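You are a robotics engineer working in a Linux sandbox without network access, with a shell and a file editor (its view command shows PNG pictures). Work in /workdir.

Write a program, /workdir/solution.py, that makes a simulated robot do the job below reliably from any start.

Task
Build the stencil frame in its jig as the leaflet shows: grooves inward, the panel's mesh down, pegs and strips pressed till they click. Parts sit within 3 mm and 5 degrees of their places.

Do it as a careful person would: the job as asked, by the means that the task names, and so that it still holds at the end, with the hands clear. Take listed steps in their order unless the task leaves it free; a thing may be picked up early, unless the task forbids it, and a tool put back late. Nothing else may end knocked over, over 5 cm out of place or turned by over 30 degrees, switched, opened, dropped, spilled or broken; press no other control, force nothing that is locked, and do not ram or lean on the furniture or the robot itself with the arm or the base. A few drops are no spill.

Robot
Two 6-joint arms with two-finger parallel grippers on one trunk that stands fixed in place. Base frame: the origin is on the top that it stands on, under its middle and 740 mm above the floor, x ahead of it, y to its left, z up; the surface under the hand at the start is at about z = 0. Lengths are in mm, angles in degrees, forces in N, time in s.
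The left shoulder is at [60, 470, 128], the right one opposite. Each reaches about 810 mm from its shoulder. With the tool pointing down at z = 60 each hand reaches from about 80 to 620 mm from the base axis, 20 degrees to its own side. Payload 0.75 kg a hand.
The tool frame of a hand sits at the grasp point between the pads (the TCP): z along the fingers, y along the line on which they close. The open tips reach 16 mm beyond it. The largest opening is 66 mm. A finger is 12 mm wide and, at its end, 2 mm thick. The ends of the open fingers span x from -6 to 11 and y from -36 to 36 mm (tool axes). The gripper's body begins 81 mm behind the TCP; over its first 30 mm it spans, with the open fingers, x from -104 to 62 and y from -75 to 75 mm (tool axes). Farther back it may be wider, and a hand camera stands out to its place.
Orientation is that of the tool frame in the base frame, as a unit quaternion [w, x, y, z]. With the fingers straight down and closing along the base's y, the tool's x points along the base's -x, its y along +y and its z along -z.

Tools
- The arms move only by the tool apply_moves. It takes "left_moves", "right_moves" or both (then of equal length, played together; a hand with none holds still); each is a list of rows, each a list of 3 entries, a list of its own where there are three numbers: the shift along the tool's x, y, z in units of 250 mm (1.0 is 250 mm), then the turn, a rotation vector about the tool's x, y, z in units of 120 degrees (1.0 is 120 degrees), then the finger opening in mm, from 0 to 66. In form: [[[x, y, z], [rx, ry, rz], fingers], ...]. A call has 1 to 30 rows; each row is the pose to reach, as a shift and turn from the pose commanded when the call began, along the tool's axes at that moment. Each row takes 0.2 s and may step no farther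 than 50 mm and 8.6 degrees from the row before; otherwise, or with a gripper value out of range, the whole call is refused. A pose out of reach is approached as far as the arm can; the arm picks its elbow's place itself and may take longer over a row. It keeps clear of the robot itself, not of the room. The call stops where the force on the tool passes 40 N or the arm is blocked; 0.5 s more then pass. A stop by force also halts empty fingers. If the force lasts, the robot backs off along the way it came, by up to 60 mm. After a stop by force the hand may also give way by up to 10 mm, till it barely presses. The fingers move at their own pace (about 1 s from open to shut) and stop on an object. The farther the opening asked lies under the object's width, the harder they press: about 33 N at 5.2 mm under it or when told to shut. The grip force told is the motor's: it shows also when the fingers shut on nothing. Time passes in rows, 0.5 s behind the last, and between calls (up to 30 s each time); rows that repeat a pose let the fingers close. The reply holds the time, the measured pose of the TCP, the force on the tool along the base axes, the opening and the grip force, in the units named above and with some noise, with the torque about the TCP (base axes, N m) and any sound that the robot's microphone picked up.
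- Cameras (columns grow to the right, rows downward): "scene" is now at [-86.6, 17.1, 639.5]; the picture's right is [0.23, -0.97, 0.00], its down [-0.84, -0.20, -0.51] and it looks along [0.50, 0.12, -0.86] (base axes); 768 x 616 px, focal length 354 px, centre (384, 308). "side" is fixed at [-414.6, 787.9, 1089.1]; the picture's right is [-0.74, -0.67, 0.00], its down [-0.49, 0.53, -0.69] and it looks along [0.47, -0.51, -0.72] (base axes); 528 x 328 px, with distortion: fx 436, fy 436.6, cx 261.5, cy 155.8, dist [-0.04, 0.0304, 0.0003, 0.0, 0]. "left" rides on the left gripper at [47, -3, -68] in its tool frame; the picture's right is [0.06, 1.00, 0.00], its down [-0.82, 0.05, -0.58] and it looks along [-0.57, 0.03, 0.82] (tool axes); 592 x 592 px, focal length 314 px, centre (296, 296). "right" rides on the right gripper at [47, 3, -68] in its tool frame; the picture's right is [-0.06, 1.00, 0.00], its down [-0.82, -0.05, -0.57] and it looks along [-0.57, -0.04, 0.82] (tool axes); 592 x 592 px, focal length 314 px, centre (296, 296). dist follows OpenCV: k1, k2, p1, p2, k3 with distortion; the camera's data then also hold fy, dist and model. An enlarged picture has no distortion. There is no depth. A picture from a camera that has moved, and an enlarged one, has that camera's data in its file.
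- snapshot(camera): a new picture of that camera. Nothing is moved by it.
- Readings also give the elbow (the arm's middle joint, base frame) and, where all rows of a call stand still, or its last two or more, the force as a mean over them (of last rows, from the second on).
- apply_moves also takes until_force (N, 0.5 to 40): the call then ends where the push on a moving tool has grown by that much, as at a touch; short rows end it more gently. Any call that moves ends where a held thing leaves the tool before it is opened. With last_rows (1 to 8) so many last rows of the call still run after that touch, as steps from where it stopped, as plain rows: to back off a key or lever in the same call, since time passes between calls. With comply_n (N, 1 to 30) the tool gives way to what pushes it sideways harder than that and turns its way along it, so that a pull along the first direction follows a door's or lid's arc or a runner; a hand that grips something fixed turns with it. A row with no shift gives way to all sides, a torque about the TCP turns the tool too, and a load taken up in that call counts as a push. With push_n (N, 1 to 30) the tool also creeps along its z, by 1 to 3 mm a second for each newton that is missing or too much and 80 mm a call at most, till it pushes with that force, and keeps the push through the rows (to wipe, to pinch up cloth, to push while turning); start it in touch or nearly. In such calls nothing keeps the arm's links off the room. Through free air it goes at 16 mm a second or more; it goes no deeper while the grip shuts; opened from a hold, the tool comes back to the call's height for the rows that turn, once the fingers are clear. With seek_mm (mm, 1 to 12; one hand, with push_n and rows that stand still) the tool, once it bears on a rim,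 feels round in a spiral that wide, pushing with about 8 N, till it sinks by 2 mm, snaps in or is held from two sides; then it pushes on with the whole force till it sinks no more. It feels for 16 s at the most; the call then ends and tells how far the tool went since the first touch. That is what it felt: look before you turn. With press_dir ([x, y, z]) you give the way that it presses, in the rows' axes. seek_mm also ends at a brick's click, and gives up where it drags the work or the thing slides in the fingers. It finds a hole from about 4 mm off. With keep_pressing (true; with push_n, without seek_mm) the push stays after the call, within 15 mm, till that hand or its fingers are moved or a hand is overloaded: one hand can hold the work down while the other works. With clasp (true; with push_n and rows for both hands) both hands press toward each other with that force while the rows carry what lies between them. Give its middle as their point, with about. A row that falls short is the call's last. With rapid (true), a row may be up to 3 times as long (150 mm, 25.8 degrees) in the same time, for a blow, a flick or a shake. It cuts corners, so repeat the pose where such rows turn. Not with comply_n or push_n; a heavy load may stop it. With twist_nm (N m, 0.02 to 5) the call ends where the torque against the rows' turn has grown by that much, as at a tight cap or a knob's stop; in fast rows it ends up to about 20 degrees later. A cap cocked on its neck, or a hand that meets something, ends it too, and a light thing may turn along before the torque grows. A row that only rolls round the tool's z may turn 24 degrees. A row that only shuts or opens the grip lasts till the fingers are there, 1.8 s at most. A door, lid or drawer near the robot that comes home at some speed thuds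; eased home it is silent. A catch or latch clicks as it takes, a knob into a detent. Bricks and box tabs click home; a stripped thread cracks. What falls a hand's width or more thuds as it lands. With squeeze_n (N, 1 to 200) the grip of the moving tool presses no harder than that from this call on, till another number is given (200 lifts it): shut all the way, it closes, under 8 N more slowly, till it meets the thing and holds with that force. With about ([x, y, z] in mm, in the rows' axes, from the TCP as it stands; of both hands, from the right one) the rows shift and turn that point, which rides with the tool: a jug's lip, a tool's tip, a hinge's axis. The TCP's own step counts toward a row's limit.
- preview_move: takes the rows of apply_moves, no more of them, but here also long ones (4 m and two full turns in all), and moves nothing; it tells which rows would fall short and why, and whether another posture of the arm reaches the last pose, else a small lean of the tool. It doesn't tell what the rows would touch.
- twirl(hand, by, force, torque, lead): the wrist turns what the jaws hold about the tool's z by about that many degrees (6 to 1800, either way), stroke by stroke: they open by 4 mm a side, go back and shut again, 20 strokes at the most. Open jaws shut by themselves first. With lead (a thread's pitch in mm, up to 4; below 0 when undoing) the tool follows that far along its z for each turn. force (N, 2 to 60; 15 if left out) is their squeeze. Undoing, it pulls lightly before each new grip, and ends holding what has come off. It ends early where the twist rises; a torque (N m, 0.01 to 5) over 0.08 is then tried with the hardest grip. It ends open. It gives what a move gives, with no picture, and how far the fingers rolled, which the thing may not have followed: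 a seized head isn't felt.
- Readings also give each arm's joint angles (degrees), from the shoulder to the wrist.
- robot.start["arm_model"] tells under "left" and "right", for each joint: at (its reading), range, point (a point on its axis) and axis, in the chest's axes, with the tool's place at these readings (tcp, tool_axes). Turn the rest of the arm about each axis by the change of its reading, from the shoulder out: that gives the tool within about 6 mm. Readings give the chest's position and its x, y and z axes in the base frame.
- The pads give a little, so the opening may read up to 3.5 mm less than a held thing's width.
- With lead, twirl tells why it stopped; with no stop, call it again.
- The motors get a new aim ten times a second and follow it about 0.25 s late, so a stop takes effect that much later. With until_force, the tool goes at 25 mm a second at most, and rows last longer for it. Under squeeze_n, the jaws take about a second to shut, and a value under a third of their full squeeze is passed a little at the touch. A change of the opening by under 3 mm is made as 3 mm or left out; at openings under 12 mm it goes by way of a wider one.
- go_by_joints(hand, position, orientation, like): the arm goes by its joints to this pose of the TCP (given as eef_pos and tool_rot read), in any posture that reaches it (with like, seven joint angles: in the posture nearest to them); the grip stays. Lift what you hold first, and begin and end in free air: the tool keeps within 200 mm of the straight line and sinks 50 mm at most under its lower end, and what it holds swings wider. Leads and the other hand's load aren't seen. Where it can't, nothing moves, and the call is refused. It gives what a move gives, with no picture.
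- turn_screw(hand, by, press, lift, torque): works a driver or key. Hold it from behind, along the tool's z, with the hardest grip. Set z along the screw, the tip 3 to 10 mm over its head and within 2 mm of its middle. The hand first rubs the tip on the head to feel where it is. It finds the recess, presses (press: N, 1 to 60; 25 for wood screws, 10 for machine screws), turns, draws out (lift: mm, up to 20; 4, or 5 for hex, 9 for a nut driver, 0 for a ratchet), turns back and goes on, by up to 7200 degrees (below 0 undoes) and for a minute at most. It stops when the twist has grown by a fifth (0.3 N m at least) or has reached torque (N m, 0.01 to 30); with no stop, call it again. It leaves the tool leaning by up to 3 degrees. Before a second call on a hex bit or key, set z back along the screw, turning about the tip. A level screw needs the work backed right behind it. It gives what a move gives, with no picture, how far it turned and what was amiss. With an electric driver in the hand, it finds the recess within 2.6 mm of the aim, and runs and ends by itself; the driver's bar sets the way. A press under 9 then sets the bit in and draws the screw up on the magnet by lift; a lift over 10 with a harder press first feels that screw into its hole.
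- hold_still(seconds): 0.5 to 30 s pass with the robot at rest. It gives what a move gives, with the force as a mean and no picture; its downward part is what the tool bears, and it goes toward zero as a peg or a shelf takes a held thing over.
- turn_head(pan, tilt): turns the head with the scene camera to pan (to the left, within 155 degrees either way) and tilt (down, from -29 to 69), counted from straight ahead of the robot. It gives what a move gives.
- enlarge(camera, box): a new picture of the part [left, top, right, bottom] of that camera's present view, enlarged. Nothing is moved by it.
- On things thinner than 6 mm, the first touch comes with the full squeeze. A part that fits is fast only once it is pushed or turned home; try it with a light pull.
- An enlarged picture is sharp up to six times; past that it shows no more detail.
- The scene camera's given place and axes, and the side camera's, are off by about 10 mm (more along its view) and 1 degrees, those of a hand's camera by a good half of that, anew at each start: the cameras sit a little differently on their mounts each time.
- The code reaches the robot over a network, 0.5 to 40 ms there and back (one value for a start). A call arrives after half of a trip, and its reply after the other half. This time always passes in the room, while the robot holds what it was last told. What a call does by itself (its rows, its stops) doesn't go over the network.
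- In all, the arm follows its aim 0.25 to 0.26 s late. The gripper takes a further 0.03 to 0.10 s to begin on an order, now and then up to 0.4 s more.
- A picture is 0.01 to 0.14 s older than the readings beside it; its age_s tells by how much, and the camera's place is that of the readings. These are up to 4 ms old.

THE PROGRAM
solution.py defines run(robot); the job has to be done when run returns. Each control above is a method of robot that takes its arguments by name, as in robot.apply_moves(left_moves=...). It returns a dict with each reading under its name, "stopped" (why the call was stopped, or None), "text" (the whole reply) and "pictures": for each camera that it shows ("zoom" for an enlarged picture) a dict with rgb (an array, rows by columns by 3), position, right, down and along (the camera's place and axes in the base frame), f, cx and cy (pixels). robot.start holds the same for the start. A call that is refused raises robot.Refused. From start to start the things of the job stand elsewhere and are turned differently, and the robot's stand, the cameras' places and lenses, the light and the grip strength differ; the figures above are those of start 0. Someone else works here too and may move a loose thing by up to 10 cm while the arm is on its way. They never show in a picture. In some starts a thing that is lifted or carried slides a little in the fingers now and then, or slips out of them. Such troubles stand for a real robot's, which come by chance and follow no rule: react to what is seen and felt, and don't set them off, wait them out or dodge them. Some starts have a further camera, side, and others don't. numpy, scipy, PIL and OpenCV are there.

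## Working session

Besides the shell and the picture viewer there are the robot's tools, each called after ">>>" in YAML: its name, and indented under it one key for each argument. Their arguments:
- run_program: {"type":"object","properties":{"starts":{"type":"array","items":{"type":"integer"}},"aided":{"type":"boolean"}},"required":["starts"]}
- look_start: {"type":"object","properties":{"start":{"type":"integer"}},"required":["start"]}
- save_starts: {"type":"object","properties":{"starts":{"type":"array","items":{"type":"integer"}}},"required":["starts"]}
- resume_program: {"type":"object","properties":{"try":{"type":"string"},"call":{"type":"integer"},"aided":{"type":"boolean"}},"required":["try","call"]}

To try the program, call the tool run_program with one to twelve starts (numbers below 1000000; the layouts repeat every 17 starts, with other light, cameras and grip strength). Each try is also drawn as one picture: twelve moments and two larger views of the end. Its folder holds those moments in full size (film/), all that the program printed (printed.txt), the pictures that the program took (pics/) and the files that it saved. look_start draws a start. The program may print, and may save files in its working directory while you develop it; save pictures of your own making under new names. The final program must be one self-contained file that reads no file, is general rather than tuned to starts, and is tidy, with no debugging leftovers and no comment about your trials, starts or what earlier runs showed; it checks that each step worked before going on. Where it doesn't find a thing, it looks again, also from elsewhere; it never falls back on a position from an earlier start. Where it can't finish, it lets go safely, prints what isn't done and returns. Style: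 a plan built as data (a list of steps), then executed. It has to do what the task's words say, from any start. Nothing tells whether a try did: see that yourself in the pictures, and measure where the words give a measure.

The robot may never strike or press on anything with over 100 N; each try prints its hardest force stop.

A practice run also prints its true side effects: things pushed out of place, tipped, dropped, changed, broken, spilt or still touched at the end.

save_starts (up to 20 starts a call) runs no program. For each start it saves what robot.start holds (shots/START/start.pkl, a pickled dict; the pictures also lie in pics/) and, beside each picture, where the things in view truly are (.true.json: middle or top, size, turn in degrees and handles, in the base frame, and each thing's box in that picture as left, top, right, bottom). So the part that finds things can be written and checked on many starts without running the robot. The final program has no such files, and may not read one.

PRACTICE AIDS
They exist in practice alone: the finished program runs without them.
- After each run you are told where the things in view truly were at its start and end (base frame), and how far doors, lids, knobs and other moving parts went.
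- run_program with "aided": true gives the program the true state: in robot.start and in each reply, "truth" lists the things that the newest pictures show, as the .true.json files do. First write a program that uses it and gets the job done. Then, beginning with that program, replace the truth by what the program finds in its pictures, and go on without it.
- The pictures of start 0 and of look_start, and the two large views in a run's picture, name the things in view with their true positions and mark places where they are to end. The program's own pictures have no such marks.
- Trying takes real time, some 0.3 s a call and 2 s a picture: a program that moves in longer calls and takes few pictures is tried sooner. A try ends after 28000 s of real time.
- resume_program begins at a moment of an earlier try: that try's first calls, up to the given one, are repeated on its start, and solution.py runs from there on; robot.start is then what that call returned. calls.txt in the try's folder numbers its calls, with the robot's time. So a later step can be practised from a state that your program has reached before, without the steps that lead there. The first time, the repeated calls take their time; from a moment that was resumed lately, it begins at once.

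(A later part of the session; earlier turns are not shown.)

```bash
cd /workdir; ls runs/002_start6 runs/002_start6/pics; cat runs/002_start6/printed.txt | cut -c1-300 | head -14; cat runs/002_start6/calls.txt; python3 -c "
from PIL import Image
import glob
fs=sorted(glob.glob('runs/002_start6/pics/*zoom*.png'))
print(fs)
def sheet(fs,out):
    ims=[Image.open(f) for f in fs]
    W=Image.new('RGB',(1536,1232))
    for k,i in enumerate(ims): W.paste(i,((k%2)*768,(k//2)*616))
    W.save(out)
sheet(fs[1:5],'pics/m1.png');sheet(fs[5:9],'pics/m2.png');sheet(fs[9:]+fs[:1],'pics/m3.png')
"
```

```text
runs/002_start6:
calls.txt
film
film.png
pics
printed.txt
solution.py

runs/002_start6/pics:
000_left.json
000_left.png
000_right.json
000_right.png
000_scene.json
000_scene.png
000_side.json
000_side.png
001_zoom.json
001_zoom.png
002_zoom.json
002_zoom.png
003_zoom.json
003_zoom.png
004_zoom.json
004_zoom.png
005_zoom.json
005_zoom.png
006_zoom.json
006_zoom.png
007_zoom.json
007_zoom.png
008_zoom.json
008_zoom.png
009_zoom.json
009_zoom.png
010_zoom.json
010_zoom.png
011_zoom.json
011_zoom.png
012_zoom.json
012_zoom.png
[230, 60, 460, 250] {'position': array([-81.9, -16. , 644.2]), 'right': array([-0.201 , -0.9796,  0.    ]), 'down': array([-0.81  ,  0.1662, -0.5624]), 'along': array([ 0.5509, -0.1131, -0.8268]), 'f': 1286.4, 'cx': 510.4, 'cy': 804.0, 'age_s': 0.052, 'rgb': (616, 768, 3)} None
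[240, 90, 350, 180] {'position': array([-81.9, -16. , 644.2]), 'right': array([-0.2011, -0.9796,  0.    ]), 'down': array([-0.8099,  0.1663, -0.5624]), 'along': array([ 0.5509, -0.1131, -0.8268]), 'f': 2715.7, 'cx': 993.2, 'cy': 1492.1, 'age_s': 0.036, 'rgb': (616, 768, 3)} None
[340, 70, 460, 170] {'position': array([-81.9, -16. , 644.2]), 'right': array([-0.2012, -0.9796,  0.    ]), 'down': array([-0.8099,  0.1663, -0.5624]), 'along': array([ 0.5509, -0.1131, -0.8268]), 'f': 2444.1, 'cx': 285.4, 'cy': 1466.1, 'age_s': 0.029, 'rgb': (616, 768, 3)} None
[260, 160, 360, 250] {'position': array([-81.9, -16. , 644.2]), 'right': array([-0.2012, -0.9796,  0.    ]), 'down': array([-0.8099,  0.1663, -0.5624]), 'along': array([ 0.5509, -0.1131, -0.8268]), 'f': 2715.7, 'cx': 890.5, 'cy': 1013.0, 'age_s': 0.036, 'rgb': (616, 768, 3)} None
[350, 150, 460, 240] {'position': array([-81.9, -16. , 644.2]), 'right': array([-0.2011, -0.9796,  0.    ]), 'down': array([-0.8099,  0.1663, -0.5624]), 'along': array([ 0.5509, -0.1131, -0.8268]), 'f': 2715.7, 'cx': 240.3, 'cy': 1081.4, 'age_s': 0.02, 'rgb': (616, 768, 3)} None
[150, 230, 270, 310] {'position': array([-81.9, -16. , 644.2]), 'right': array([-0.2011, -0.9796,  0.    ]), 'down': array([-0.8099,  0.1663, -0.5624]), 'along': array([ 0.5509, -0.1131, -0.8268]), 'f': 2539.3, 'cx': 1497.6, 'cy': 551.2, 'age_s': 0.046, 'rgb': (616, 768, 3)} None
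[100, 310, 270, 410] {'position': array([-81.9, -16. , 644.2]), 'right': array([-0.2011, -0.9796,  0.    ]), 'down': array([-0.8099,  0.1663, -0.5624]), 'along': array([ 0.5509, -0.1131, -0.8268]), 'f': 1792.5, 'cx': 1283.0, 'cy': 73.1, 'age_s': 0.03, 'rgb': (616, 768, 3)} None
[140, 430, 320, 500] {'position': array([-81.9, -16. , 644.2]), 'right': array([-0.2011, -0.9796,  0.    ]), 'down': array([-0.8099,  0.1663, -0.5624]), 'along': array([ 0.5509, -0.1131, -0.8268]), 'f': 1692.9, 'cx': 1041.1, 'cy': -361.9, 'age_s': 0.047, 'rgb': (616, 768, 3)} None
[290, 220, 480, 370] {'position': array([-81.9, -16. , 644.2]), 'right': array([-0.2011, -0.9796,  0.    ]), 'down': array([-0.8099,  0.1663, -0.5624]), 'along': array([ 0.5509, -0.1131, -0.8268]), 'f': 1603.8, 'cx': 380.0, 'cy': 360.5, 'age_s': 0.04, 'rgb': (616, 768, 3)} None
[450, 160, 560, 260] {'position': array([-81.9, -16. , 644.2]), 'right': array([-0.2011, -0.9796,  0.    ]), 'down': array([-0.8099,  0.1663, -0.5624]), 'along': array([ 0.5509, -0.1131, -0.8268]), 'f': 2444.1, 'cx': -361.4, 'cy': 911.7, 'age_s': 0.024, 'rgb': (616, 768, 3)} None
[460, 240, 610, 350] {'position': array([-81.9, -16. , 644.2]), 'right': array([-0.2011, -0.9796,  0.    ]), 'down': array([-0.8099,  0.1663, -0.5624]), 'along': array([ 0.5509, -0.1131, -0.8268]), 'f': 2031.4, 'cx': -389.1, 'cy': 374.6, 'age_s': 0.041, 'rgb': (616, 768, 3)} None
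[470, 300, 670, 410] {'position': array([-81.9, -16. , 644.2]), 'right': array([-0.2011, -0.9796,  0.    ]), 'down': array([-0.8099,  0.1663, -0.5624]), 'along': array([ 0.5509, -0.1131, -0.8268]), 'f': 1523.6, 'cx': -330.2, 'cy': 127.5, 'age_s': 0.024, 'rgb': (616, 768, 3)} None
dict_keys(['stopped', 'text', '3.84 times; it has an f, cx and cy of its own', 'truth', 'pictures'])
[{'name': 'long frame bar', 'centre': [102.0, 177.0, 10.0], 'size': [260.0, 34.0, 20.0], 'yaw': -99.0, 'tilt': 0, 'foot_top_z': [0.0, 20.0]}, {'name': 'short frame bar', 'centre': [448.0, -415.0, 19.0], 'size': [200.0, 34.0, 20.0], 'yaw': -90.0, 'tilt': 0, 'foot_top_z': [9.0, 29.0]}, {'name': 'long 
1 0.1 s enlarge
2 0.1 s enlarge
3 0.2 s enlarge
4 0.2 s enlarge
5 0.2 s enlarge
6 0.3 s enlarge
7 0.4 s enlarge
8 0.4 s enlarge
9 0.5 s enlarge
10 0.5 s enlarge
11 0.6 s enlarge
12 0.6 s enlarge
['runs/002_start6/pics/001_zoom.png', 'runs/002_start6/pics/002_zoom.png', 'runs/002_start6/pics/003_zoom.png', 'runs/002_start6/pics/004_zoom.png', 'runs/002_start6/pics/005_zoom.png', 'runs/002_start6/pics/006_zoom.png', 'runs/002_start6/pics/007_zoom.png', 'runs/002_start6/pics/008_zoom.png', 'runs/002_start6/pics/009_zoom.png', 'runs/002_start6/pics/010_zoom.png', 'runs/002_start6/pics/011_zoom.png', 'runs/002_start6/pics/012_zoom.png']
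```

View /workdir/pics/m1.png

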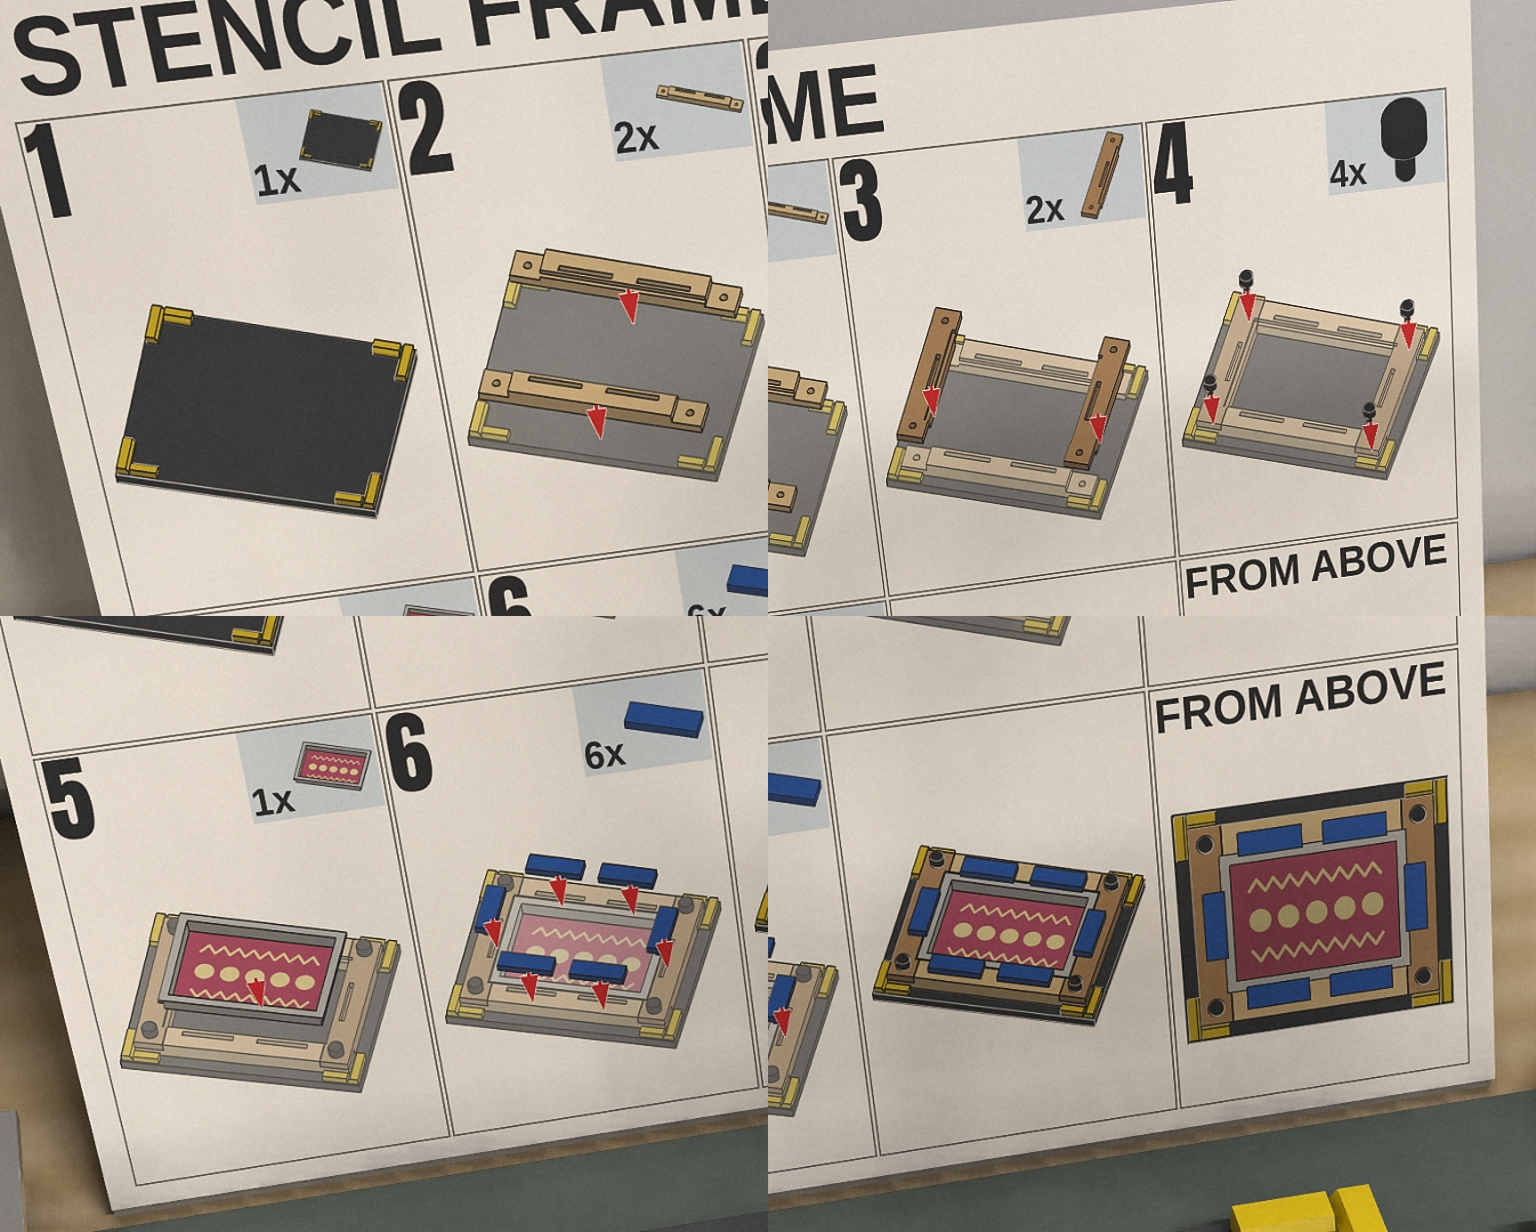

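View /workdir/pics/m2.png

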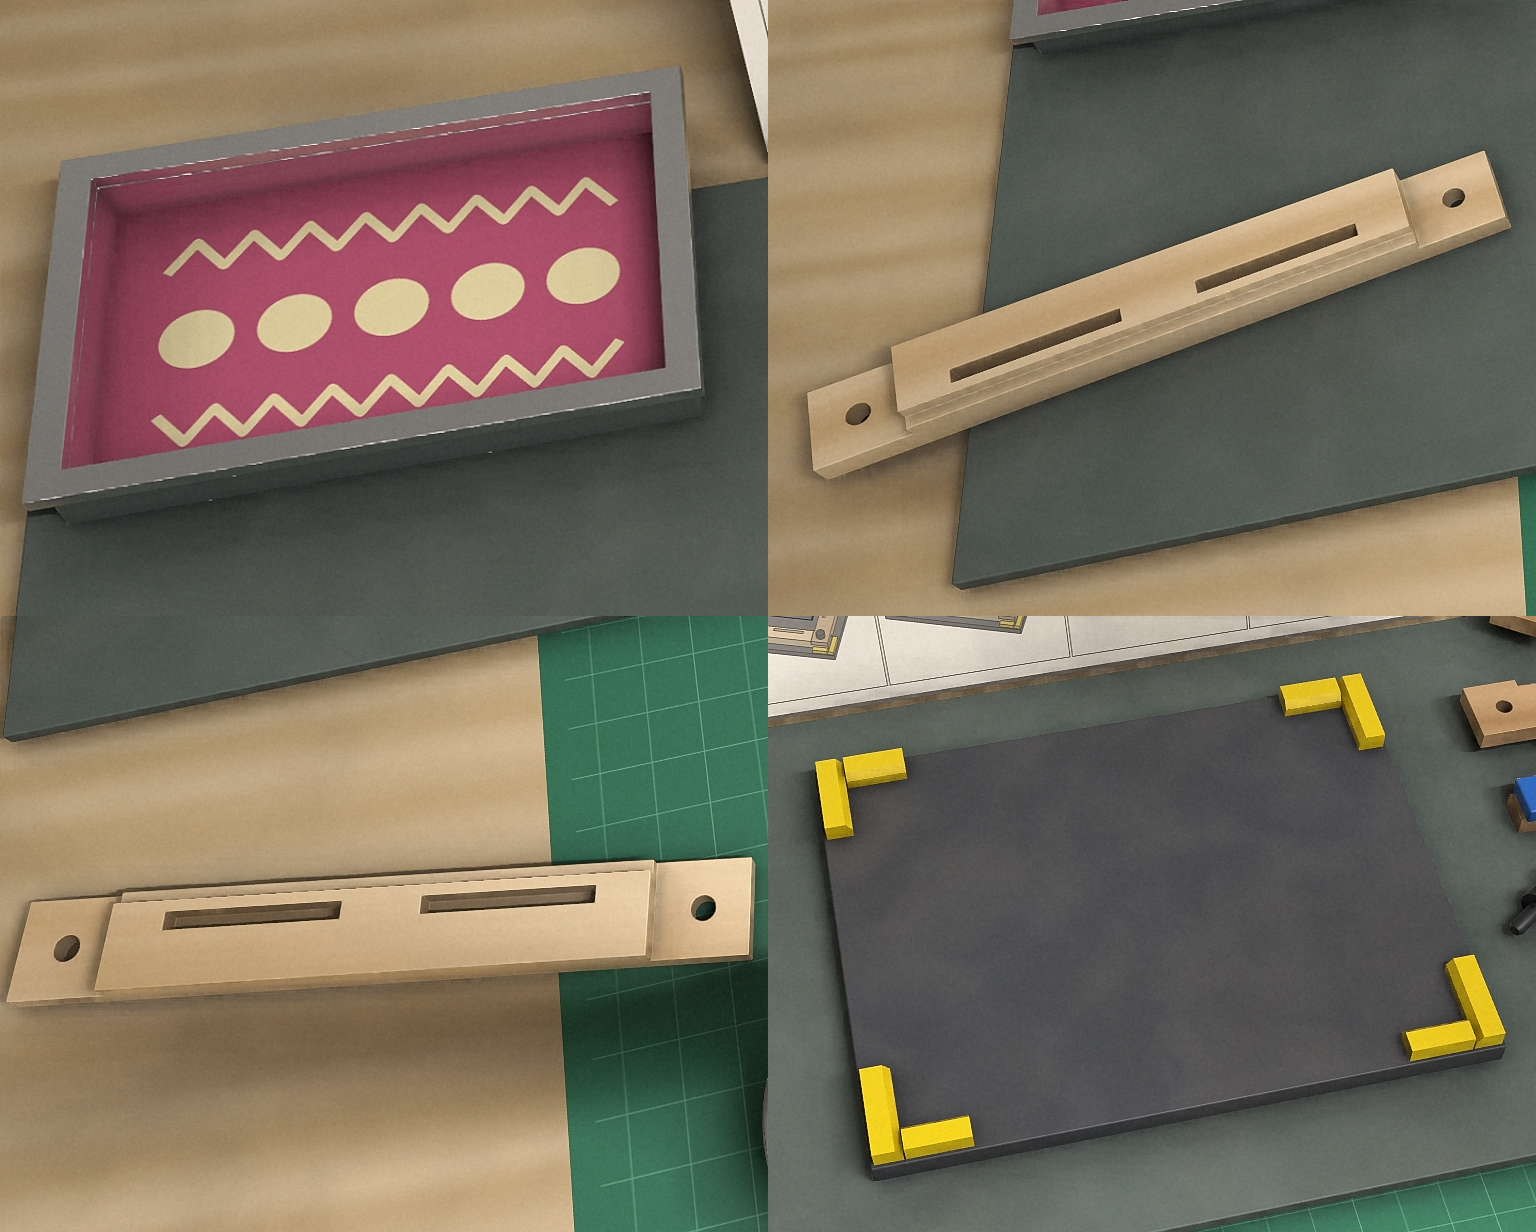

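View /workdir/pics/m3.png

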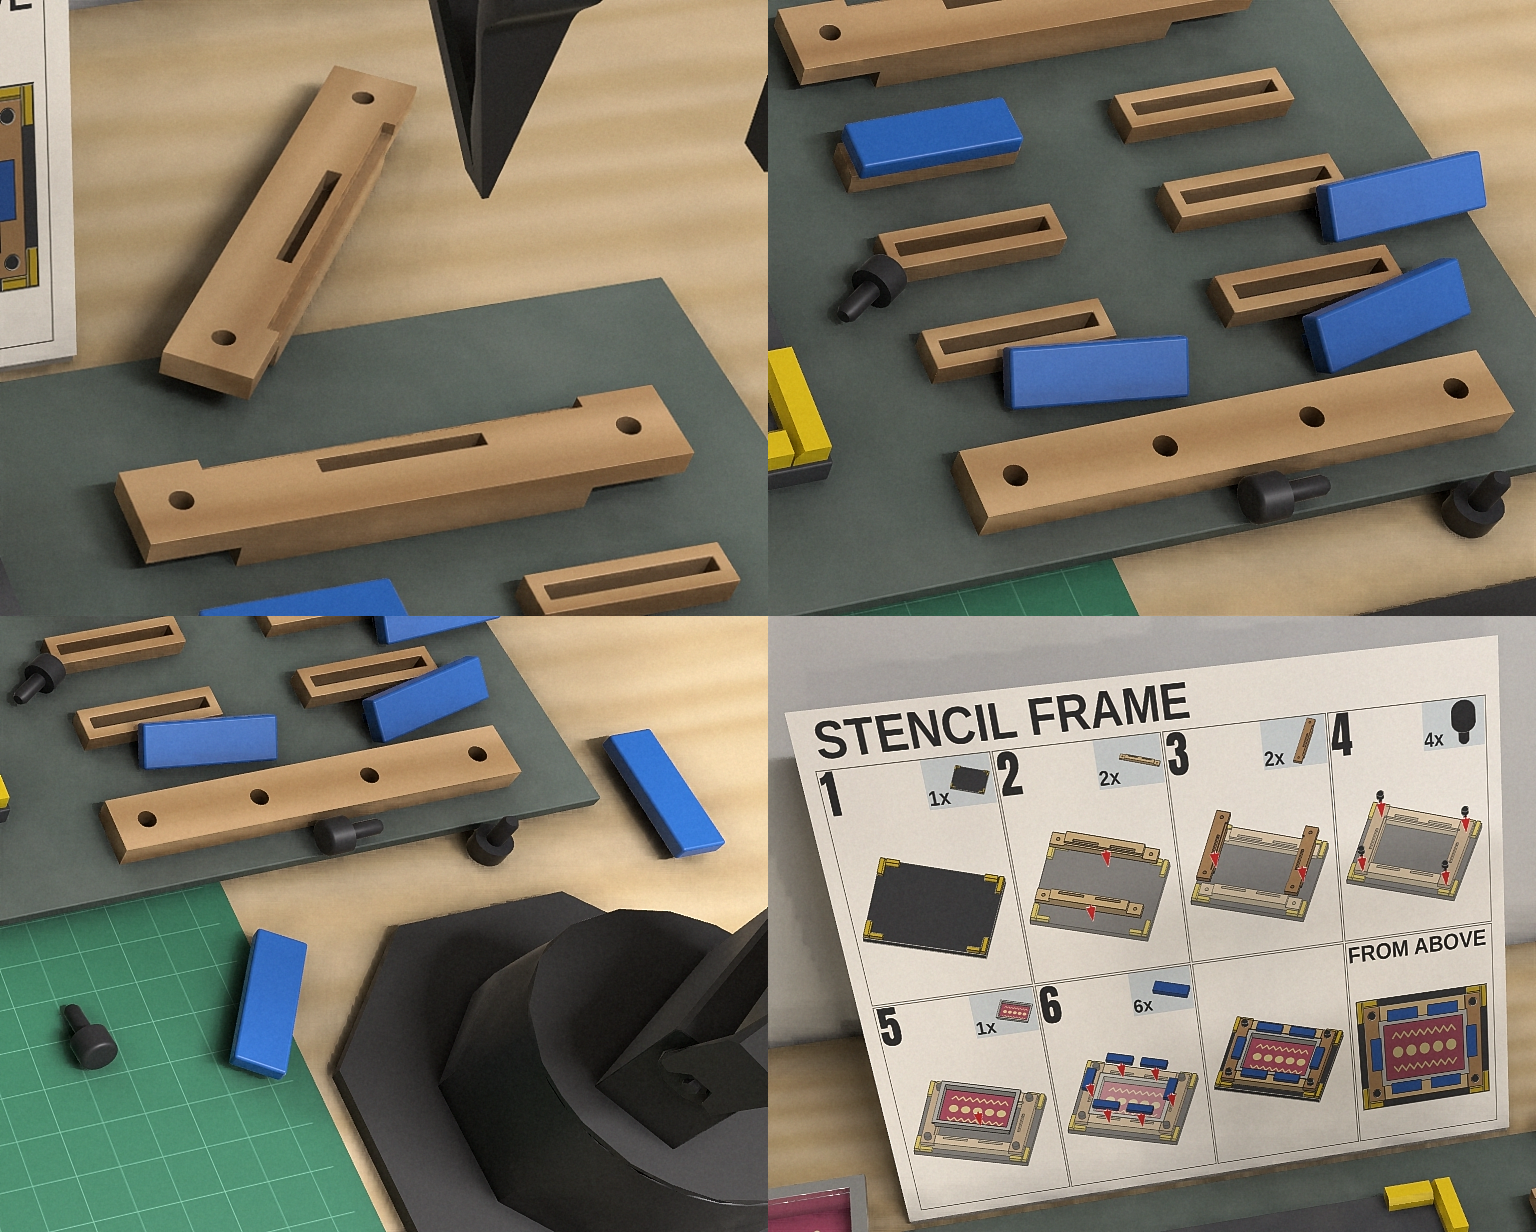

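>>> look_start:
  start: 2

```text
clock: 0.0
left_eef_pos: [290.0, 21.3, 244.1]
left_tool_rot: [-0.002, 0.0, 1.0, 0.007]
left_ft_force: [-1.3, 3.2, -2.8]
left_torque: [-0.07, 0.0, -0.02]
left_grip_width: 65.9
left_grasp_force: 0.0
left_joint angles: [62.9, 37.5, 0.0, 30.2, 0.0, 113.3, 62.8]
left_elbow: [164.9, 265.0, 329.9]
right_eef_pos: [348.3, -286.8, 249.0]
right_tool_rot: [-0.005, 0.0, 1.0, -0.003]
right_ft_force: [0.0, 0.0, 0.0]
right_torque: [-0.04, 0.02, -0.02]
right_grip_width: 65.9
right_grasp_force: 0.1
right_joint angles: [32.4, -2.8, 0.0, 89.3, 0.0, 94.2, 32.3]
right_elbow: [97.9, -446.3, 430.9]
chest position: [0.0, 0.1, 128.0]
chest axes: [[1.0, 0.0, 0.0], [0.0, 1.0, 0.0], [0.0, 0.0, 1.0]]
head pan, tilt: [3.1, 58.2]
pictures: runs/003_start2/pics/000_scene.png, runs/003_start2/pics/000_right.png, runs/003_start2/pics/000_left.png, runs/003_start2/pics/000_side.png
```

View /workdir/runs/002_start6/film.png

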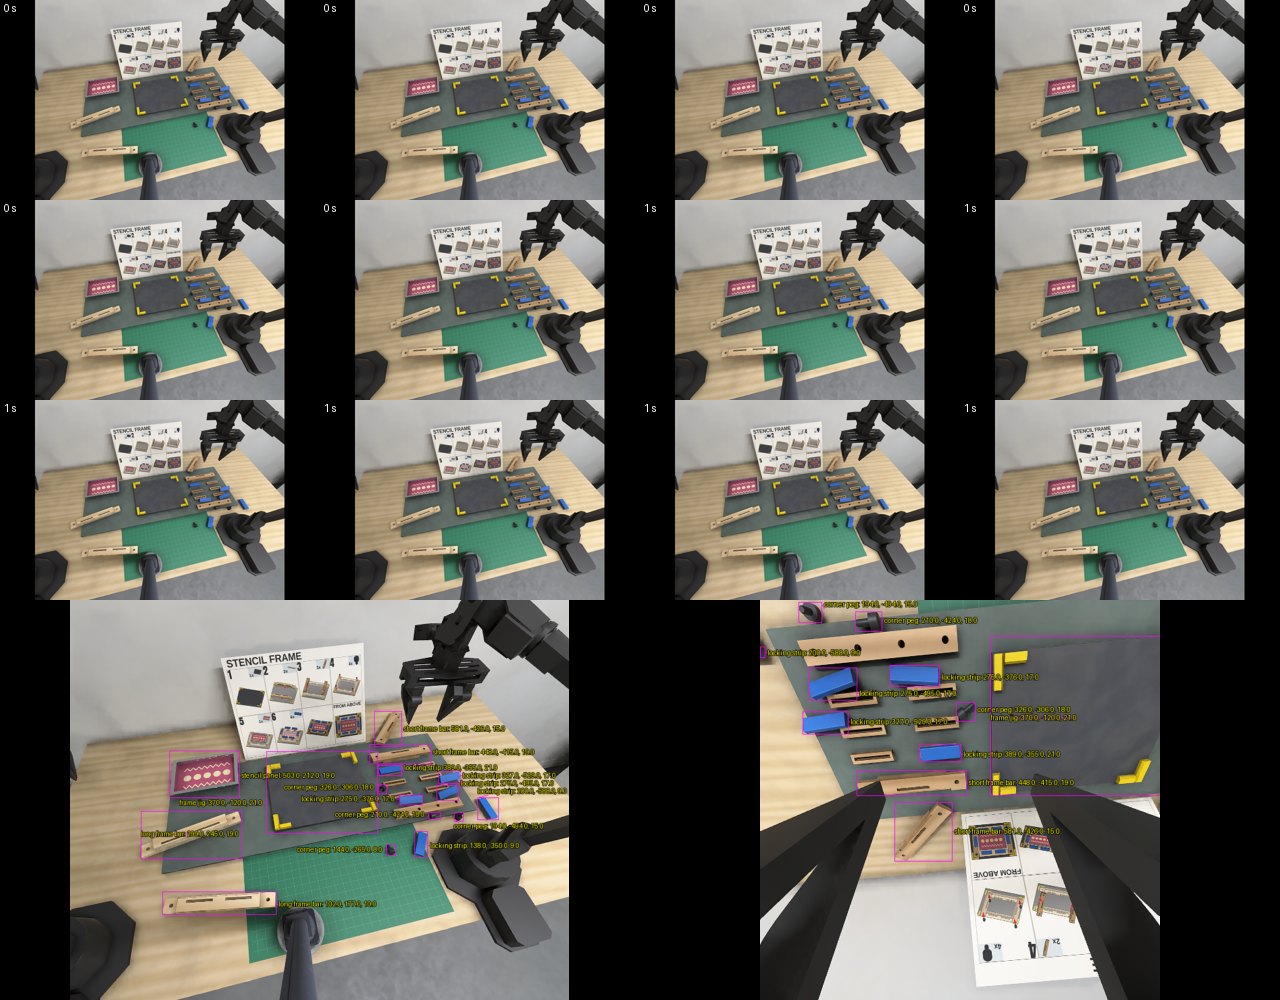

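```bash
cd /workdir; cat > solution.py <<'E'
import numpy as np, time, os, sys
from scipy.spatial.transform import Rotation as Rot
def q2R(q): return Rot.from_quat([q[1],q[2],q[3],q[0]]).as_matrix()
DOWN=np.diag([-1.,1,-1])
def run(robot):
    print(os.getcwd(), os.listdir('.'), sys.path, os.cpu_count())
    s=robot.start
    def show(tag,r,t0):
        R=q2R(r['right_tool_rot'])
        print(tag,'t=%.1f real=%.2f'%(r['clock'],time.time()-t0),r['right_eef_pos'],np.round(Rot.from_matrix(R@DOWN.T).as_rotvec(degrees=True),2),r['right_ft_force'],r['right_joint angles'],r['stopped'],list(r['pictures'].keys()))
    def mv(d,n=1,hold=0,g=66,**k):
        t0=time.time()
        d=DOWN.T@np.array(d,float)
        rows=[[list(d*(i+1)/n/250),[0,0,0],g] for i in range(n)]+[[list(d/250),[0,0,0],g]]*hold
        r=robot.apply_moves(right_moves=rows,**k)
        show(str(DOWN@d),r,t0)
        return r
    show('start',s,time.time())
    r=mv([0,0,0]); print(r['text']); print(r.keys())
    mv([0,0,-130],5)
    mv([0,0,0],1,3)
    for d in ([1,0,0],)*6+([-1,0,0],)*8+([0,1,0],)*6+([0,-1,0],)*8+([0,0,1],)*8+([0,0,-1],)*8:
        mv(d)
    t0=time.time(); r=robot.snapshot(camera='right'); print(r['text'],time.time()-t0)
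    t0=time.time(); r=robot.enlarge(camera='right',box=[100,100,400,400]); print(r['text'],time.time()-t0)
    t0=time.time(); r=robot.hold_still(seconds=1); print(r['text'],time.time()-t0)
    t0=time.time(); r=robot.turn_head(pan=-20,tilt=60); print(r['text'],time.time()-t0, r['pictures'].keys())
    t0=time.time(); r=robot.preview_move(right_moves=[[[-1,0,0],[0,0,0],66],[[-2,0,0],[0,0,0],66]]); print(r['text'],time.time()-t0)
    t0=time.time(); r=robot.go_by_joints(hand='right',position=[300,-300,200],orientation=[0,0,1,0]); print(r['text'],time.time()-t0)
E
```

```text
(no output)
```

>>> run_program:
  starts: [2]

```text
start 2: the program ran to its end; ended at 41 s after 53 calls; force stops 0; side effects: none; picture: runs/004_start2/film.png
truly, at the start (base frame, mm): long frame bar middle [235.0, 380.0, 19.0], turned -90.0 degrees; short frame bar middle [448.0, -215.0, 19.0], turned -90.0 degrees; long frame bar middle [299.0, 380.0, 19.0], turned -90.0 degrees; short frame bar middle [598.0, -252.0, 10.0], turned -123.0 degrees; stencil panel middle [440.0, 380.0, 19.0], turned -90.0 degrees; corner peg middle [210.0, -134.0, 18.0], turned -85.0 degrees; corner peg middle [205.0, -340.0, 18.0], turned 59.0 degrees; corner peg middle [393.0, -101.0, 18.0], turned -49.0 degrees; corner peg middle [262.0, -234.0, 18.0], turned -77.0 degrees; locking strip middle [159.0, -167.0, 9.0], turned -62.0 degrees; locking strip middle [293.0, -391.0, 9.0], turned 7.0 degrees; locking strip middle [342.0, -155.0, 21.0], turned -90.0 degrees; locking strip middle [366.0, -228.0, 17.0], turned 7.0 degrees; locking strip middle [170.0, -252.0, 9.0], turned 130.0 degrees; locking strip middle [432.0, -396.0, 9.0], turned 12.0 degrees; frame jig middle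 [370.0, 80.0, 21.0], turned -90.0 degrees
truly, at the end (base frame, mm): long frame bar middle [235.0, 380.0, 19.0], turned -90.0 degrees; short frame bar middle [448.0, -215.0, 19.0], turned -90.0 degrees; long frame bar middle [299.0, 380.0, 19.0], turned -90.0 degrees; short frame bar middle [598.0, -252.0, 10.0], turned -123.0 degrees; stencil panel middle [440.0, 380.0, 19.0], turned -90.0 degrees; corner peg middle [210.0, -134.0, 18.0], turned -85.0 degrees; corner peg middle [205.0, -340.0, 18.0], turned 59.0 degrees; corner peg middle [393.0, -101.0, 18.0], turned -49.0 degrees; corner peg middle [262.0, -234.0, 18.0], turned -77.0 degrees; locking strip middle [159.0, -167.0, 9.0], turned -62.0 degrees; locking strip middle [293.0, -391.0, 9.0], turned 7.0 degrees; locking strip middle [342.0, -155.0, 21.0], turned -90.0 degrees; locking strip middle [366.0, -228.0, 17.0], turned 7.0 degrees; locking strip middle [170.0, -252.0, 9.0], turned 130.0 degrees; locking strip middle [432.0, -396.0, 9.0], turned 12.0 degrees; frame jig middle [370.0, 80.0, 21.0], turned -90.0 degrees
t has an f, cx and cy of its own 0.5373632907867432
clock: 38.2
left_eef_pos: [290.1, 21.1, 244.0]
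left_tool_rot: [-0.003, 0.0, 1.0, 0.006]
left_ft_force: [5.7, -12.4, 9.1]
left_mean force: [6.68, -12.87, 9.13]
left_torque: [0.33, 0.12, 0.03]
left_grip_width: 65.9
left_grasp_force: 0.1
left_joint angles: [62.9, 37.4, 0.0, 30.3, 0.0, 113.1, 62.8]
left_elbow: [164.9, 265.9, 329.9]
right_eef_pos: [346.1, -288.8, 116.5]
right_tool_rot: [-0.008, 0.0, 1.0, -0.005]
right_ft_force: [9.5, 6.4, 1.9]
right_mean force: [9.02, 6.19, 1.93]
right_torque: [-0.11, 0.21, -0.03]
right_grip_width: 65.9
right_grasp_force: 0.1
right_joint angles: [32.4, 0.8, 0.0, 110.9, 0.0, 69.4, 32.4]
right_elbow: [114.0, -436.0, 426.9]
chest position: [0.0, 0.1, 128.0]
chest axes: [[1.0, 0.0, 0.0], [0.0, 1.0, 0.0], [0.0, 0.0, 1.0]]
head pan, tilt: [3.1, 58.2] 1.826097011566162
clock: 39.5
left_eef_pos: [290.1, 21.1, 244.0]
left_tool_rot: [-0.003, 0.0, 1.0, 0.006]
left_ft_force: [6.6, -13.1, 8.5]
left_torque: [0.35, 0.06, 0.04]
left_grip_width: 65.9
left_grasp_force: 0.1
left_joint angles: [62.9, 37.4, 0.0, 30.3, 0.0, 113.1, 62.8]
left_elbow: [164.9, 265.9, 329.9]
right_eef_pos: [346.1, -288.8, 116.5]
right_tool_rot: [-0.008, 0.0, 1.0, -0.005]
right_ft_force: [8.9, 6.6, 1.8]
right_torque: [-0.12, 0.24, -0.04]
right_grip_width: 65.9
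right_grasp_force: 0.1
right_joint angles: [32.4, 0.8, 0.0, 111.0, 0.0, 69.4, 32.4]
right_elbow: [114.0, -436.0, 426.9]
chest position: [0.0, 0.1, 128.0]
chest axes: [[1.0, 0.0, 0.0], [0.0, 1.0, 0.0], [0.0, 0.0, 1.0]]
head pan, tilt: [-20.1, 60.1] 1.6140143871307373 dict_keys([])
right hand would fall short: row 2 (row 2: the arm is stretched; short by 242.0 mm and 0.0 degrees; no clear posture reaches the last pose from here) 0.15883922576904297
clock: 40.5
left_eef_pos: [290.1, 21.1, 244.0]
left_tool_rot: [-0.003, 0.0, 1.0, 0.006]
left_ft_force: [6.8, -12.7, 8.4]
left_torque: [0.33, 0.13, 0.01]
left_grip_width: 65.9
left_grasp_force: 0.1
left_joint angles: [62.9, 37.4, 0.0, 30.3, 0.0, 113.1, 62.8]
left_elbow: [164.9, 265.9, 329.9]
right_eef_pos: [299.8, -301.4, 186.5]
right_tool_rot: [-0.015, 0.0, 1.0, -0.01]
right_ft_force: [-0.3, -1.1, -7.2]
right_torque: [0.04, -0.22, 0.03]
right_grip_width: 65.9
right_grasp_force: 0.0
right_joint angles: [35.1, -10.4, 0.0, 109.5, 0.0, 83.0, 35.1]
right_elbow: [64.2, -466.9, 434.1]
chest position: [0.0, 0.1, 128.0]
chest axes: [[1.0, 0.0, 0.0], [0.0, 1.0, 0.0], [0.0, 0.0, 1.0]]
head pan, tilt: [-20.1, 60.1] 1.0601537227630615
```

```bash
cd /workdir; head -90 runs/004_start2/printed.txt | cut -c1-260; ls runs/004_start2/pics
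```

```text
start t=0.0 real=0.00 [348.3, -286.8, 249.0] [-0.34  0.57  0.  ] [0.0, 0.0, 0.0] [32.4, -2.8, 0.0, 89.3, 0.0, 94.2, 32.3] None ['scene', 'right', 'left', 'side']
[0. 0. 0.] t=0.8 real=0.77 [348.3, -286.8, 249.0] [-0.34  0.57  0.  ] [0.0, -0.5, 1.4] [32.4, -2.8, 0.0, 89.3, 0.0, 94.2, 32.3] None []
clock: 0.8
left_eef_pos: [290.1, 21.1, 244.1]
left_tool_rot: [-0.003, 0.0, 1.0, 0.006]
left_ft_force: [6.5, -13.2, 9.5]
left_mean force: [5.43, -10.3, 7.12]
left_torque: [0.35, 0.1, 0.01]
left_grip_width: 65.9
left_grasp_force: 0.0
left_joint angles: [62.9, 37.4, 0.0, 30.3, 0.0, 113.1, 62.8]
left_elbow: [164.9, 265.9, 329.9]
right_eef_pos: [348.3, -286.8, 249.0]
right_tool_rot: [-0.005, 0.0, 1.0, -0.003]
right_ft_force: [0.0, -0.5, 1.4]
right_mean force: [0.18, 0.15, -0.03]
right_torque: [-0.02, 0.11, -0.01]
right_grip_width: 65.9
right_grasp_force: 0.1
right_joint angles: [32.4, -2.8, 0.0, 89.3, 0.0, 94.2, 32.3]
right_elbow: [97.9, -446.3, 430.9]
right joints allow a turn about the tool's z of: [140.0, -200.0]
chest position: [0.0, 0.1, 128.0]
chest axes: [[1.0, 0.0, 0.0], [0.0, 1.0, 0.0], [0.0, 0.0, 1.0]]
head pan, tilt: [3.1, 58.2]
dict_keys(['stopped', 'text', 'clock', 'left_eef_pos', 'left_tool_rot', 'left_ft_force', 'left_mean force', 'left_torque', 'left_grip_width', 'left_grasp_force', 'left_joint angles', 'left_elbow', 'right_eef_pos', 'right_tool_rot', 'right_ft_force', 'right_mea
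[   0.    0. -130.] t=2.3 real=1.96 [347.4, -287.4, 125.3] [ 0.23 -0.34  0.  ] [1.9, 1.1, 5.0] [32.4, -0.3, 0.0, 110.5, 0.0, 69.6, 32.4] None []
[0. 0. 0.] t=3.7 real=1.42 [347.3, -287.3, 124.5] [ 0.23 -0.34  0.  ] [1.6, 1.5, 6.1] [32.4, -0.3, 0.0, 110.6, 0.0, 69.4, 32.4] None []
[1. 0. 0.] t=4.4 real=0.73 [347.4, -287.5, 122.4] [ 0.   -0.11  0.  ] [-2.2, -1.3, 2.9] [32.4, 0.0, 0.0, 110.6, 0.0, 69.3, 32.4] None []
[1. 0. 0.] t=5.2 real=0.85 [347.5, -288.1, 121.7] [-0.11  0.    0.  ] [-6.9, -3.1, 0.2] [32.3, 0.1, 0.0, 110.6, 0.0, 69.3, 32.3] None []
[1. 0. 0.] t=5.9 real=1.09 [347.9, -288.1, 120.2] [-0.23  0.34 -0.11] [-7.8, -4.1, 0.4] [32.3, 0.4, 0.0, 110.6, 0.0, 69.3, 32.3] None []
[1. 0. 0.] t=6.7 real=0.88 [348.4, -288.4, 119.9] [-0.23  0.34 -0.11] [-10.9, -6.0, -1.8] [32.2, 0.5, 0.0, 110.6, 0.0, 69.3, 32.2] None []
[1. 0. 0.] t=7.4 real=0.85 [349.3, -287.9, 120.0] [-0.23  0.34 -0.11] [-10.4, -5.6, -2.7] [32.2, 0.7, 0.0, 110.4, 0.0, 69.3, 32.2] None []
[1. 0. 0.] t=8.2 real=0.79 [350.7, -287.9, 120.2] [-0.23  0.23  0.  ] [-10.7, -7.1, -3.9] [32.0, 0.8, 0.0, 110.2, 0.0, 69.3, 32.0] None []
[-1.  0.  0.] t=8.9 real=0.72 [351.0, -288.0, 120.6] [-0.11  0.23  0.  ] [-8.1, -5.1, -2.9] [32.0, 0.8, 0.0, 110.1, 0.0, 69.4, 32.0] None []
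[-1.  0.  0.] t=9.7 real=1.16 [351.0, -288.0, 120.6] [-0.11  0.23  0.  ] [-4.4, -3.1, -0.9] [32.0, 0.8, 0.0, 110.1, 0.0, 69.4, 32.0] None []
[-1.  0.  0.] t=10.4 real=1.02 [350.8, -288.0, 120.6] [-0.23  0.23  0.  ] [-1.6, -1.2, -1.4] [32.0, 0.8, 0.0, 110.1, 0.0, 69.5, 32.0] None []
[-1.  0.  0.] t=11.2 real=1.29 [350.2, -287.4, 120.6] [-0.23  0.23  0.  ] [0.9, -0.6, -0.1] [32.2, 0.8, 0.0, 110.1, 0.0, 69.5, 32.1] None []
[-1.  0.  0.] t=11.9 real=1.01 [350.1, -287.2, 120.6] [-0.23  0.23  0.  ] [1.8, 0.0, 0.7] [32.2, 0.8, 0.0, 110.1, 0.0, 69.5, 32.2] None []
[-1.  0.  0.] t=12.6 real=1.04 [349.9, -286.7, 120.5] [-0.23  0.23  0.  ] [4.6, 1.9, 1.2] [32.3, 0.8, 0.0, 110.1, 0.0, 69.5, 32.3] None []
[-1.  0.  0.] t=13.4 real=1.05 [348.8, -286.9, 119.7] [-0.34  0.34  0.  ] [7.9, 4.2, 1.9] [32.4, 0.8, 0.0, 110.2, 0.0, 69.5, 32.3] None []
[-1.  0.  0.] t=14.1 real=1.04 [347.1, -286.4, 118.8] [-0.46  0.57  0.  ] [8.1, 5.1, 3.0] [32.6, 0.8, 0.0, 110.5, 0.0, 69.5, 32.5] None []
[0. 1. 0.] t=14.9 real=1.04 [347.1, -286.4, 118.7] [-0.46  0.57  0.  ] [8.1, 3.8, 3.0] [32.6, 0.8, 0.0, 110.5, 0.0, 69.5, 32.5] None []
[0. 1. 0.] t=15.6 real=1.03 [346.3, -285.6, 118.6] [-0.46  0.57  0.  ] [4.3, 2.0, -0.7] [32.8, 0.8, 0.0, 110.5, 0.0, 69.5, 32.7] None []
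[0. 1. 0.] t=16.4 real=1.22 [346.3, -285.5, 118.6] [-0.46  0.57  0.  ] [3.7, 2.1, -0.5] [32.8, 0.8, 0.0, 110.5, 0.0, 69.5, 32.7] None []
[0. 1. 0.] t=17.1 real=0.96 [345.6, -284.4, 118.6] [-0.46  0.57  0.11] [5.7, 2.9, 1.7] [33.0, 0.8, 0.0, 110.5, 0.0, 69.5, 32.9] None []
[0. 1. 0.] t=17.9 real=1.30 [345.3, -283.8, 118.5] [-0.46  0.57  0.11] [1.3, 0.9, 0.1] [33.1, 0.8, 0.0, 110.5, 0.0, 69.5, 33.0] None []
[0. 1. 0.] t=18.6 real=0.93 [344.9, -283.2, 118.6] [-0.46  0.57  0.11] [-0.1, -0.3, -0.3] [33.3, 0.8, 0.0, 110.5, 0.0, 69.5, 33.2] None []
[ 0. -1.  0.] t=19.4 real=1.20 [344.8, -283.1, 118.6] [-0.46  0.57  0.11] [-0.5, -0.5, -1.8] [33.3, 0.8, 0.0, 110.5, 0.0, 69.5, 33.2] None []
[ 0. -1.  0.] t=20.1 real=0.92 [344.8, -283.1, 118.6] [-0.46  0.57  0.11] [0.9, 1.0, -1.2] [33.3, 0.8, 0.0, 110.5, 0.0, 69.5, 33.2] None []
[ 0. -1.  0.] t=20.9 real=0.88 [344.8, -283.1, 118.6] [-0.46  0.57  0.11] [-0.1, 0.9, -1.2] [33.3, 0.8, 0.0, 110.5, 0.0, 69.5, 33.2] None []
[ 0. -1.  0.] t=21.6 real=1.18 [345.8, -284.2, 118.7] [-0.46  0.57  0.  ] [4.4, 3.9, -0.3] [33.0, 0.8, 0.0, 110.5, 0.0, 69.5, 32.9] None []
[ 0. -1.  0.] t=22.4 real=0.93 [346.0, -284.5, 118.7] [-0.46  0.57  0.  ] [6.5, 4.8, 3.4] [33.0, 0.8, 0.0, 110.5, 0.0, 69.5, 32.9] None []
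[ 0. -1.  0.] t=23.1 real=0.95 [345.5, -286.3, 117.5] [-0.46  0.8   0.  ] [8.5, 5.8, 2.3] [32.8, 0.8, 0.0, 110.7, 0.0, 69.5, 32.7] None []
[ 0. -1.  0.] t=23.9 real=0.92 [345.7, -286.7, 117.3] [-0.46  0.8   0.  ] [8.0, 6.7, 3.5] [32.7, 0.8, 0.0, 110.7, 0.0, 69.4, 32.7] None []
[ 0. -1.  0.] t=24.6 real=0.92 [345.5, -288.5, 116.3] [-0.57  0.92  0.  ] [9.1, 7.0, 0.5] [32.4, 0.8, 0.0, 111.0, 0.0, 69.4, 32.4] None []
[0. 0. 1.] t=25.3 real=0.89 [345.3, -288.8, 116.0] [-0.57  1.03  0.  ] [7.3, 4.6, 0.0] [32.4, 0.8, 0.0, 111.0, 0.0, 69.4, 32.4] None []
[0. 0. 1.] t=26.1 real=0.87 [345.3, -288.8, 116.0] [-0.57  1.03  0.  ] [6.3, 3.9, -1.9] [32.4, 0.8, 0.0, 111.0, 0.0, 69.4, 32.4] None []
[0. 0. 1.] t=26.8 real=1.32 [344.4, -289.3, 116.0] [-0.8   1.15  0.  ] [4.7, 3.7, -4.0] [32.4, 0.8, 0.0, 111.0, 0.0, 69.7, 32.4] None []
[0. 0. 1.] t=27.6 real=0.77 [343.8, -289.9, 116.1] [-0.92  1.38 -0.11] [2.6, 2.1, -4.7] [32.4, 0.8, 0.0, 111.0, 0.0, 69.9, 32.4] None []
[0. 0. 1.] t=28.3 real=1.03 [343.1, -290.1, 116.4] [-1.03  1.6  -0.11] [0.4, 1.6, -6.8] [32.4, 0.8, 0.0, 111.0, 0.0, 70.1, 32.4] None []
[0. 0. 1.] t=29.1 real=0.96 [342.7, -290.6, 116.4] [-1.15  1.83 -0.11] [-0.8, -0.8, -8.7] [32.4, 0.8, 0.0, 111.0, 0.0, 70.3, 32.4] None []
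[0. 0. 1.] t=29.8 real=0.79 [343.3, -290.4, 117.3] [-1.15  1.72 -0.11] [-1.5, 0.1, -8.2] [32.4, 0.8, 0.0, 110.8, 0.0, 70.5, 32.4] None []
[0. 0. 1.] t=30.6 real=0.79 [343.2, -290.4, 117.3] [-1.15  1.72 -0.11] [0.0, 0.7, -7.4] [32.4, 0.8, 0.0, 110.8, 0.0, 70.6, 32.4] None []
[ 0.  0. -1.] t=31.3 real=0.86 [343.2, -290.4, 117.4] [-1.15  1.72 -0.11] [-1.1, -0.8, -8.0] [32.4, 0.8, 0.0, 110.8, 0.0, 70.6, 32.4] None []
[ 0.  0. -1.] t=32.1 real=1.15 [343.2, -290.4, 117.4] [-1.15  1.72 -0.11] [1.0, 0.8, -5.8] [32.4, 0.8, 0.0, 110.8, 0.0, 70.6, 32.4] None []
[ 0.  0. -1.] t=32.8 real=0.96 [343.8, -290.1, 117.3] [-1.03  1.6  -0.11] [3.7, 2.2, -3.3] [32.4, 0.8, 0.0, 110.8, 0.0, 70.4, 32.4] None []
[ 0.  0. -1.] t=33.6 real=0.87 [343.8, -290.1, 117.3] [-1.03  1.6  -0.11] [3.5, 2.2, -2.6] [32.4, 0.8, 0.0, 110.8, 0.0, 70.4, 32.4] None []
[ 0.  0. -1.] t=34.3 real=0.80 [344.4, -289.8, 117.3] [-0.92  1.38 -0.11] [5.1, 3.1, -0.9] [32.4, 0.8, 0.0, 110.8, 0.0, 70.2, 32.4] None []
[ 0.  0. -1.] t=35.0 real=0.99 [344.9, -289.5, 117.3] [-0.8   1.26 -0.11] [6.1, 3.6, -0.8] [32.4, 0.8, 0.0, 110.8, 0.0, 70.0, 32.4] None []
[ 0.  0. -1.] t=35.8 real=1.01 [345.7, -288.9, 117.4] [-0.69  1.15  0.  ] [8.3, 4.1, 0.6] [32.4, 0.8, 0.0, 110.8, 0.0, 69.8, 32.4] None []
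[ 0.  0. -1.] t=36.5 real=0.91 [346.0, -288.8, 116.6] [-0.57  0.92  0.  ] [8.4, 6.0, 2.6] [32.4, 0.8, 0.0, 110.9, 0.0, 69.4, 32.4] None []
taken 0.774644136428833
1.97 times; it has an f, cx and cy of its own 0.5373632907867432
clock: 38.2
left_eef_pos: [290.1, 21.1, 244.0]
left_tool_rot: [-0.003, 0.0, 1.0, 0.006]
left_ft_force: [5.7, -12.4, 9.1]
left_mean force: [6.68, -12.87, 9.13]
left_torque: [0.33, 0.12, 0.03]
left_grip_width: 65.9
left_grasp_force: 0.1
left_joint angles: [62.9, 37.4, 0.0, 30.3, 0.0, 113.1, 62.8]
left_elbow: [164.9, 265.9, 329.9]
right_eef_pos: [346.1, -288.8, 116.5]
right_tool_rot: [-0.008, 0.0, 1.0, -0.005]
right_ft_force: [9.5, 6.4, 1.9]
right_mean force: [9.02, 6.19, 1.93]
right_torque: [-0.11, 0.21, -0.03]
000_left.json
000_left.png
000_right.json
000_right.png
000_scene.json
000_scene.png
000_side.json
000_side.png
055_right.json
055_right.png
056_zoom.json
056_zoom.png
```

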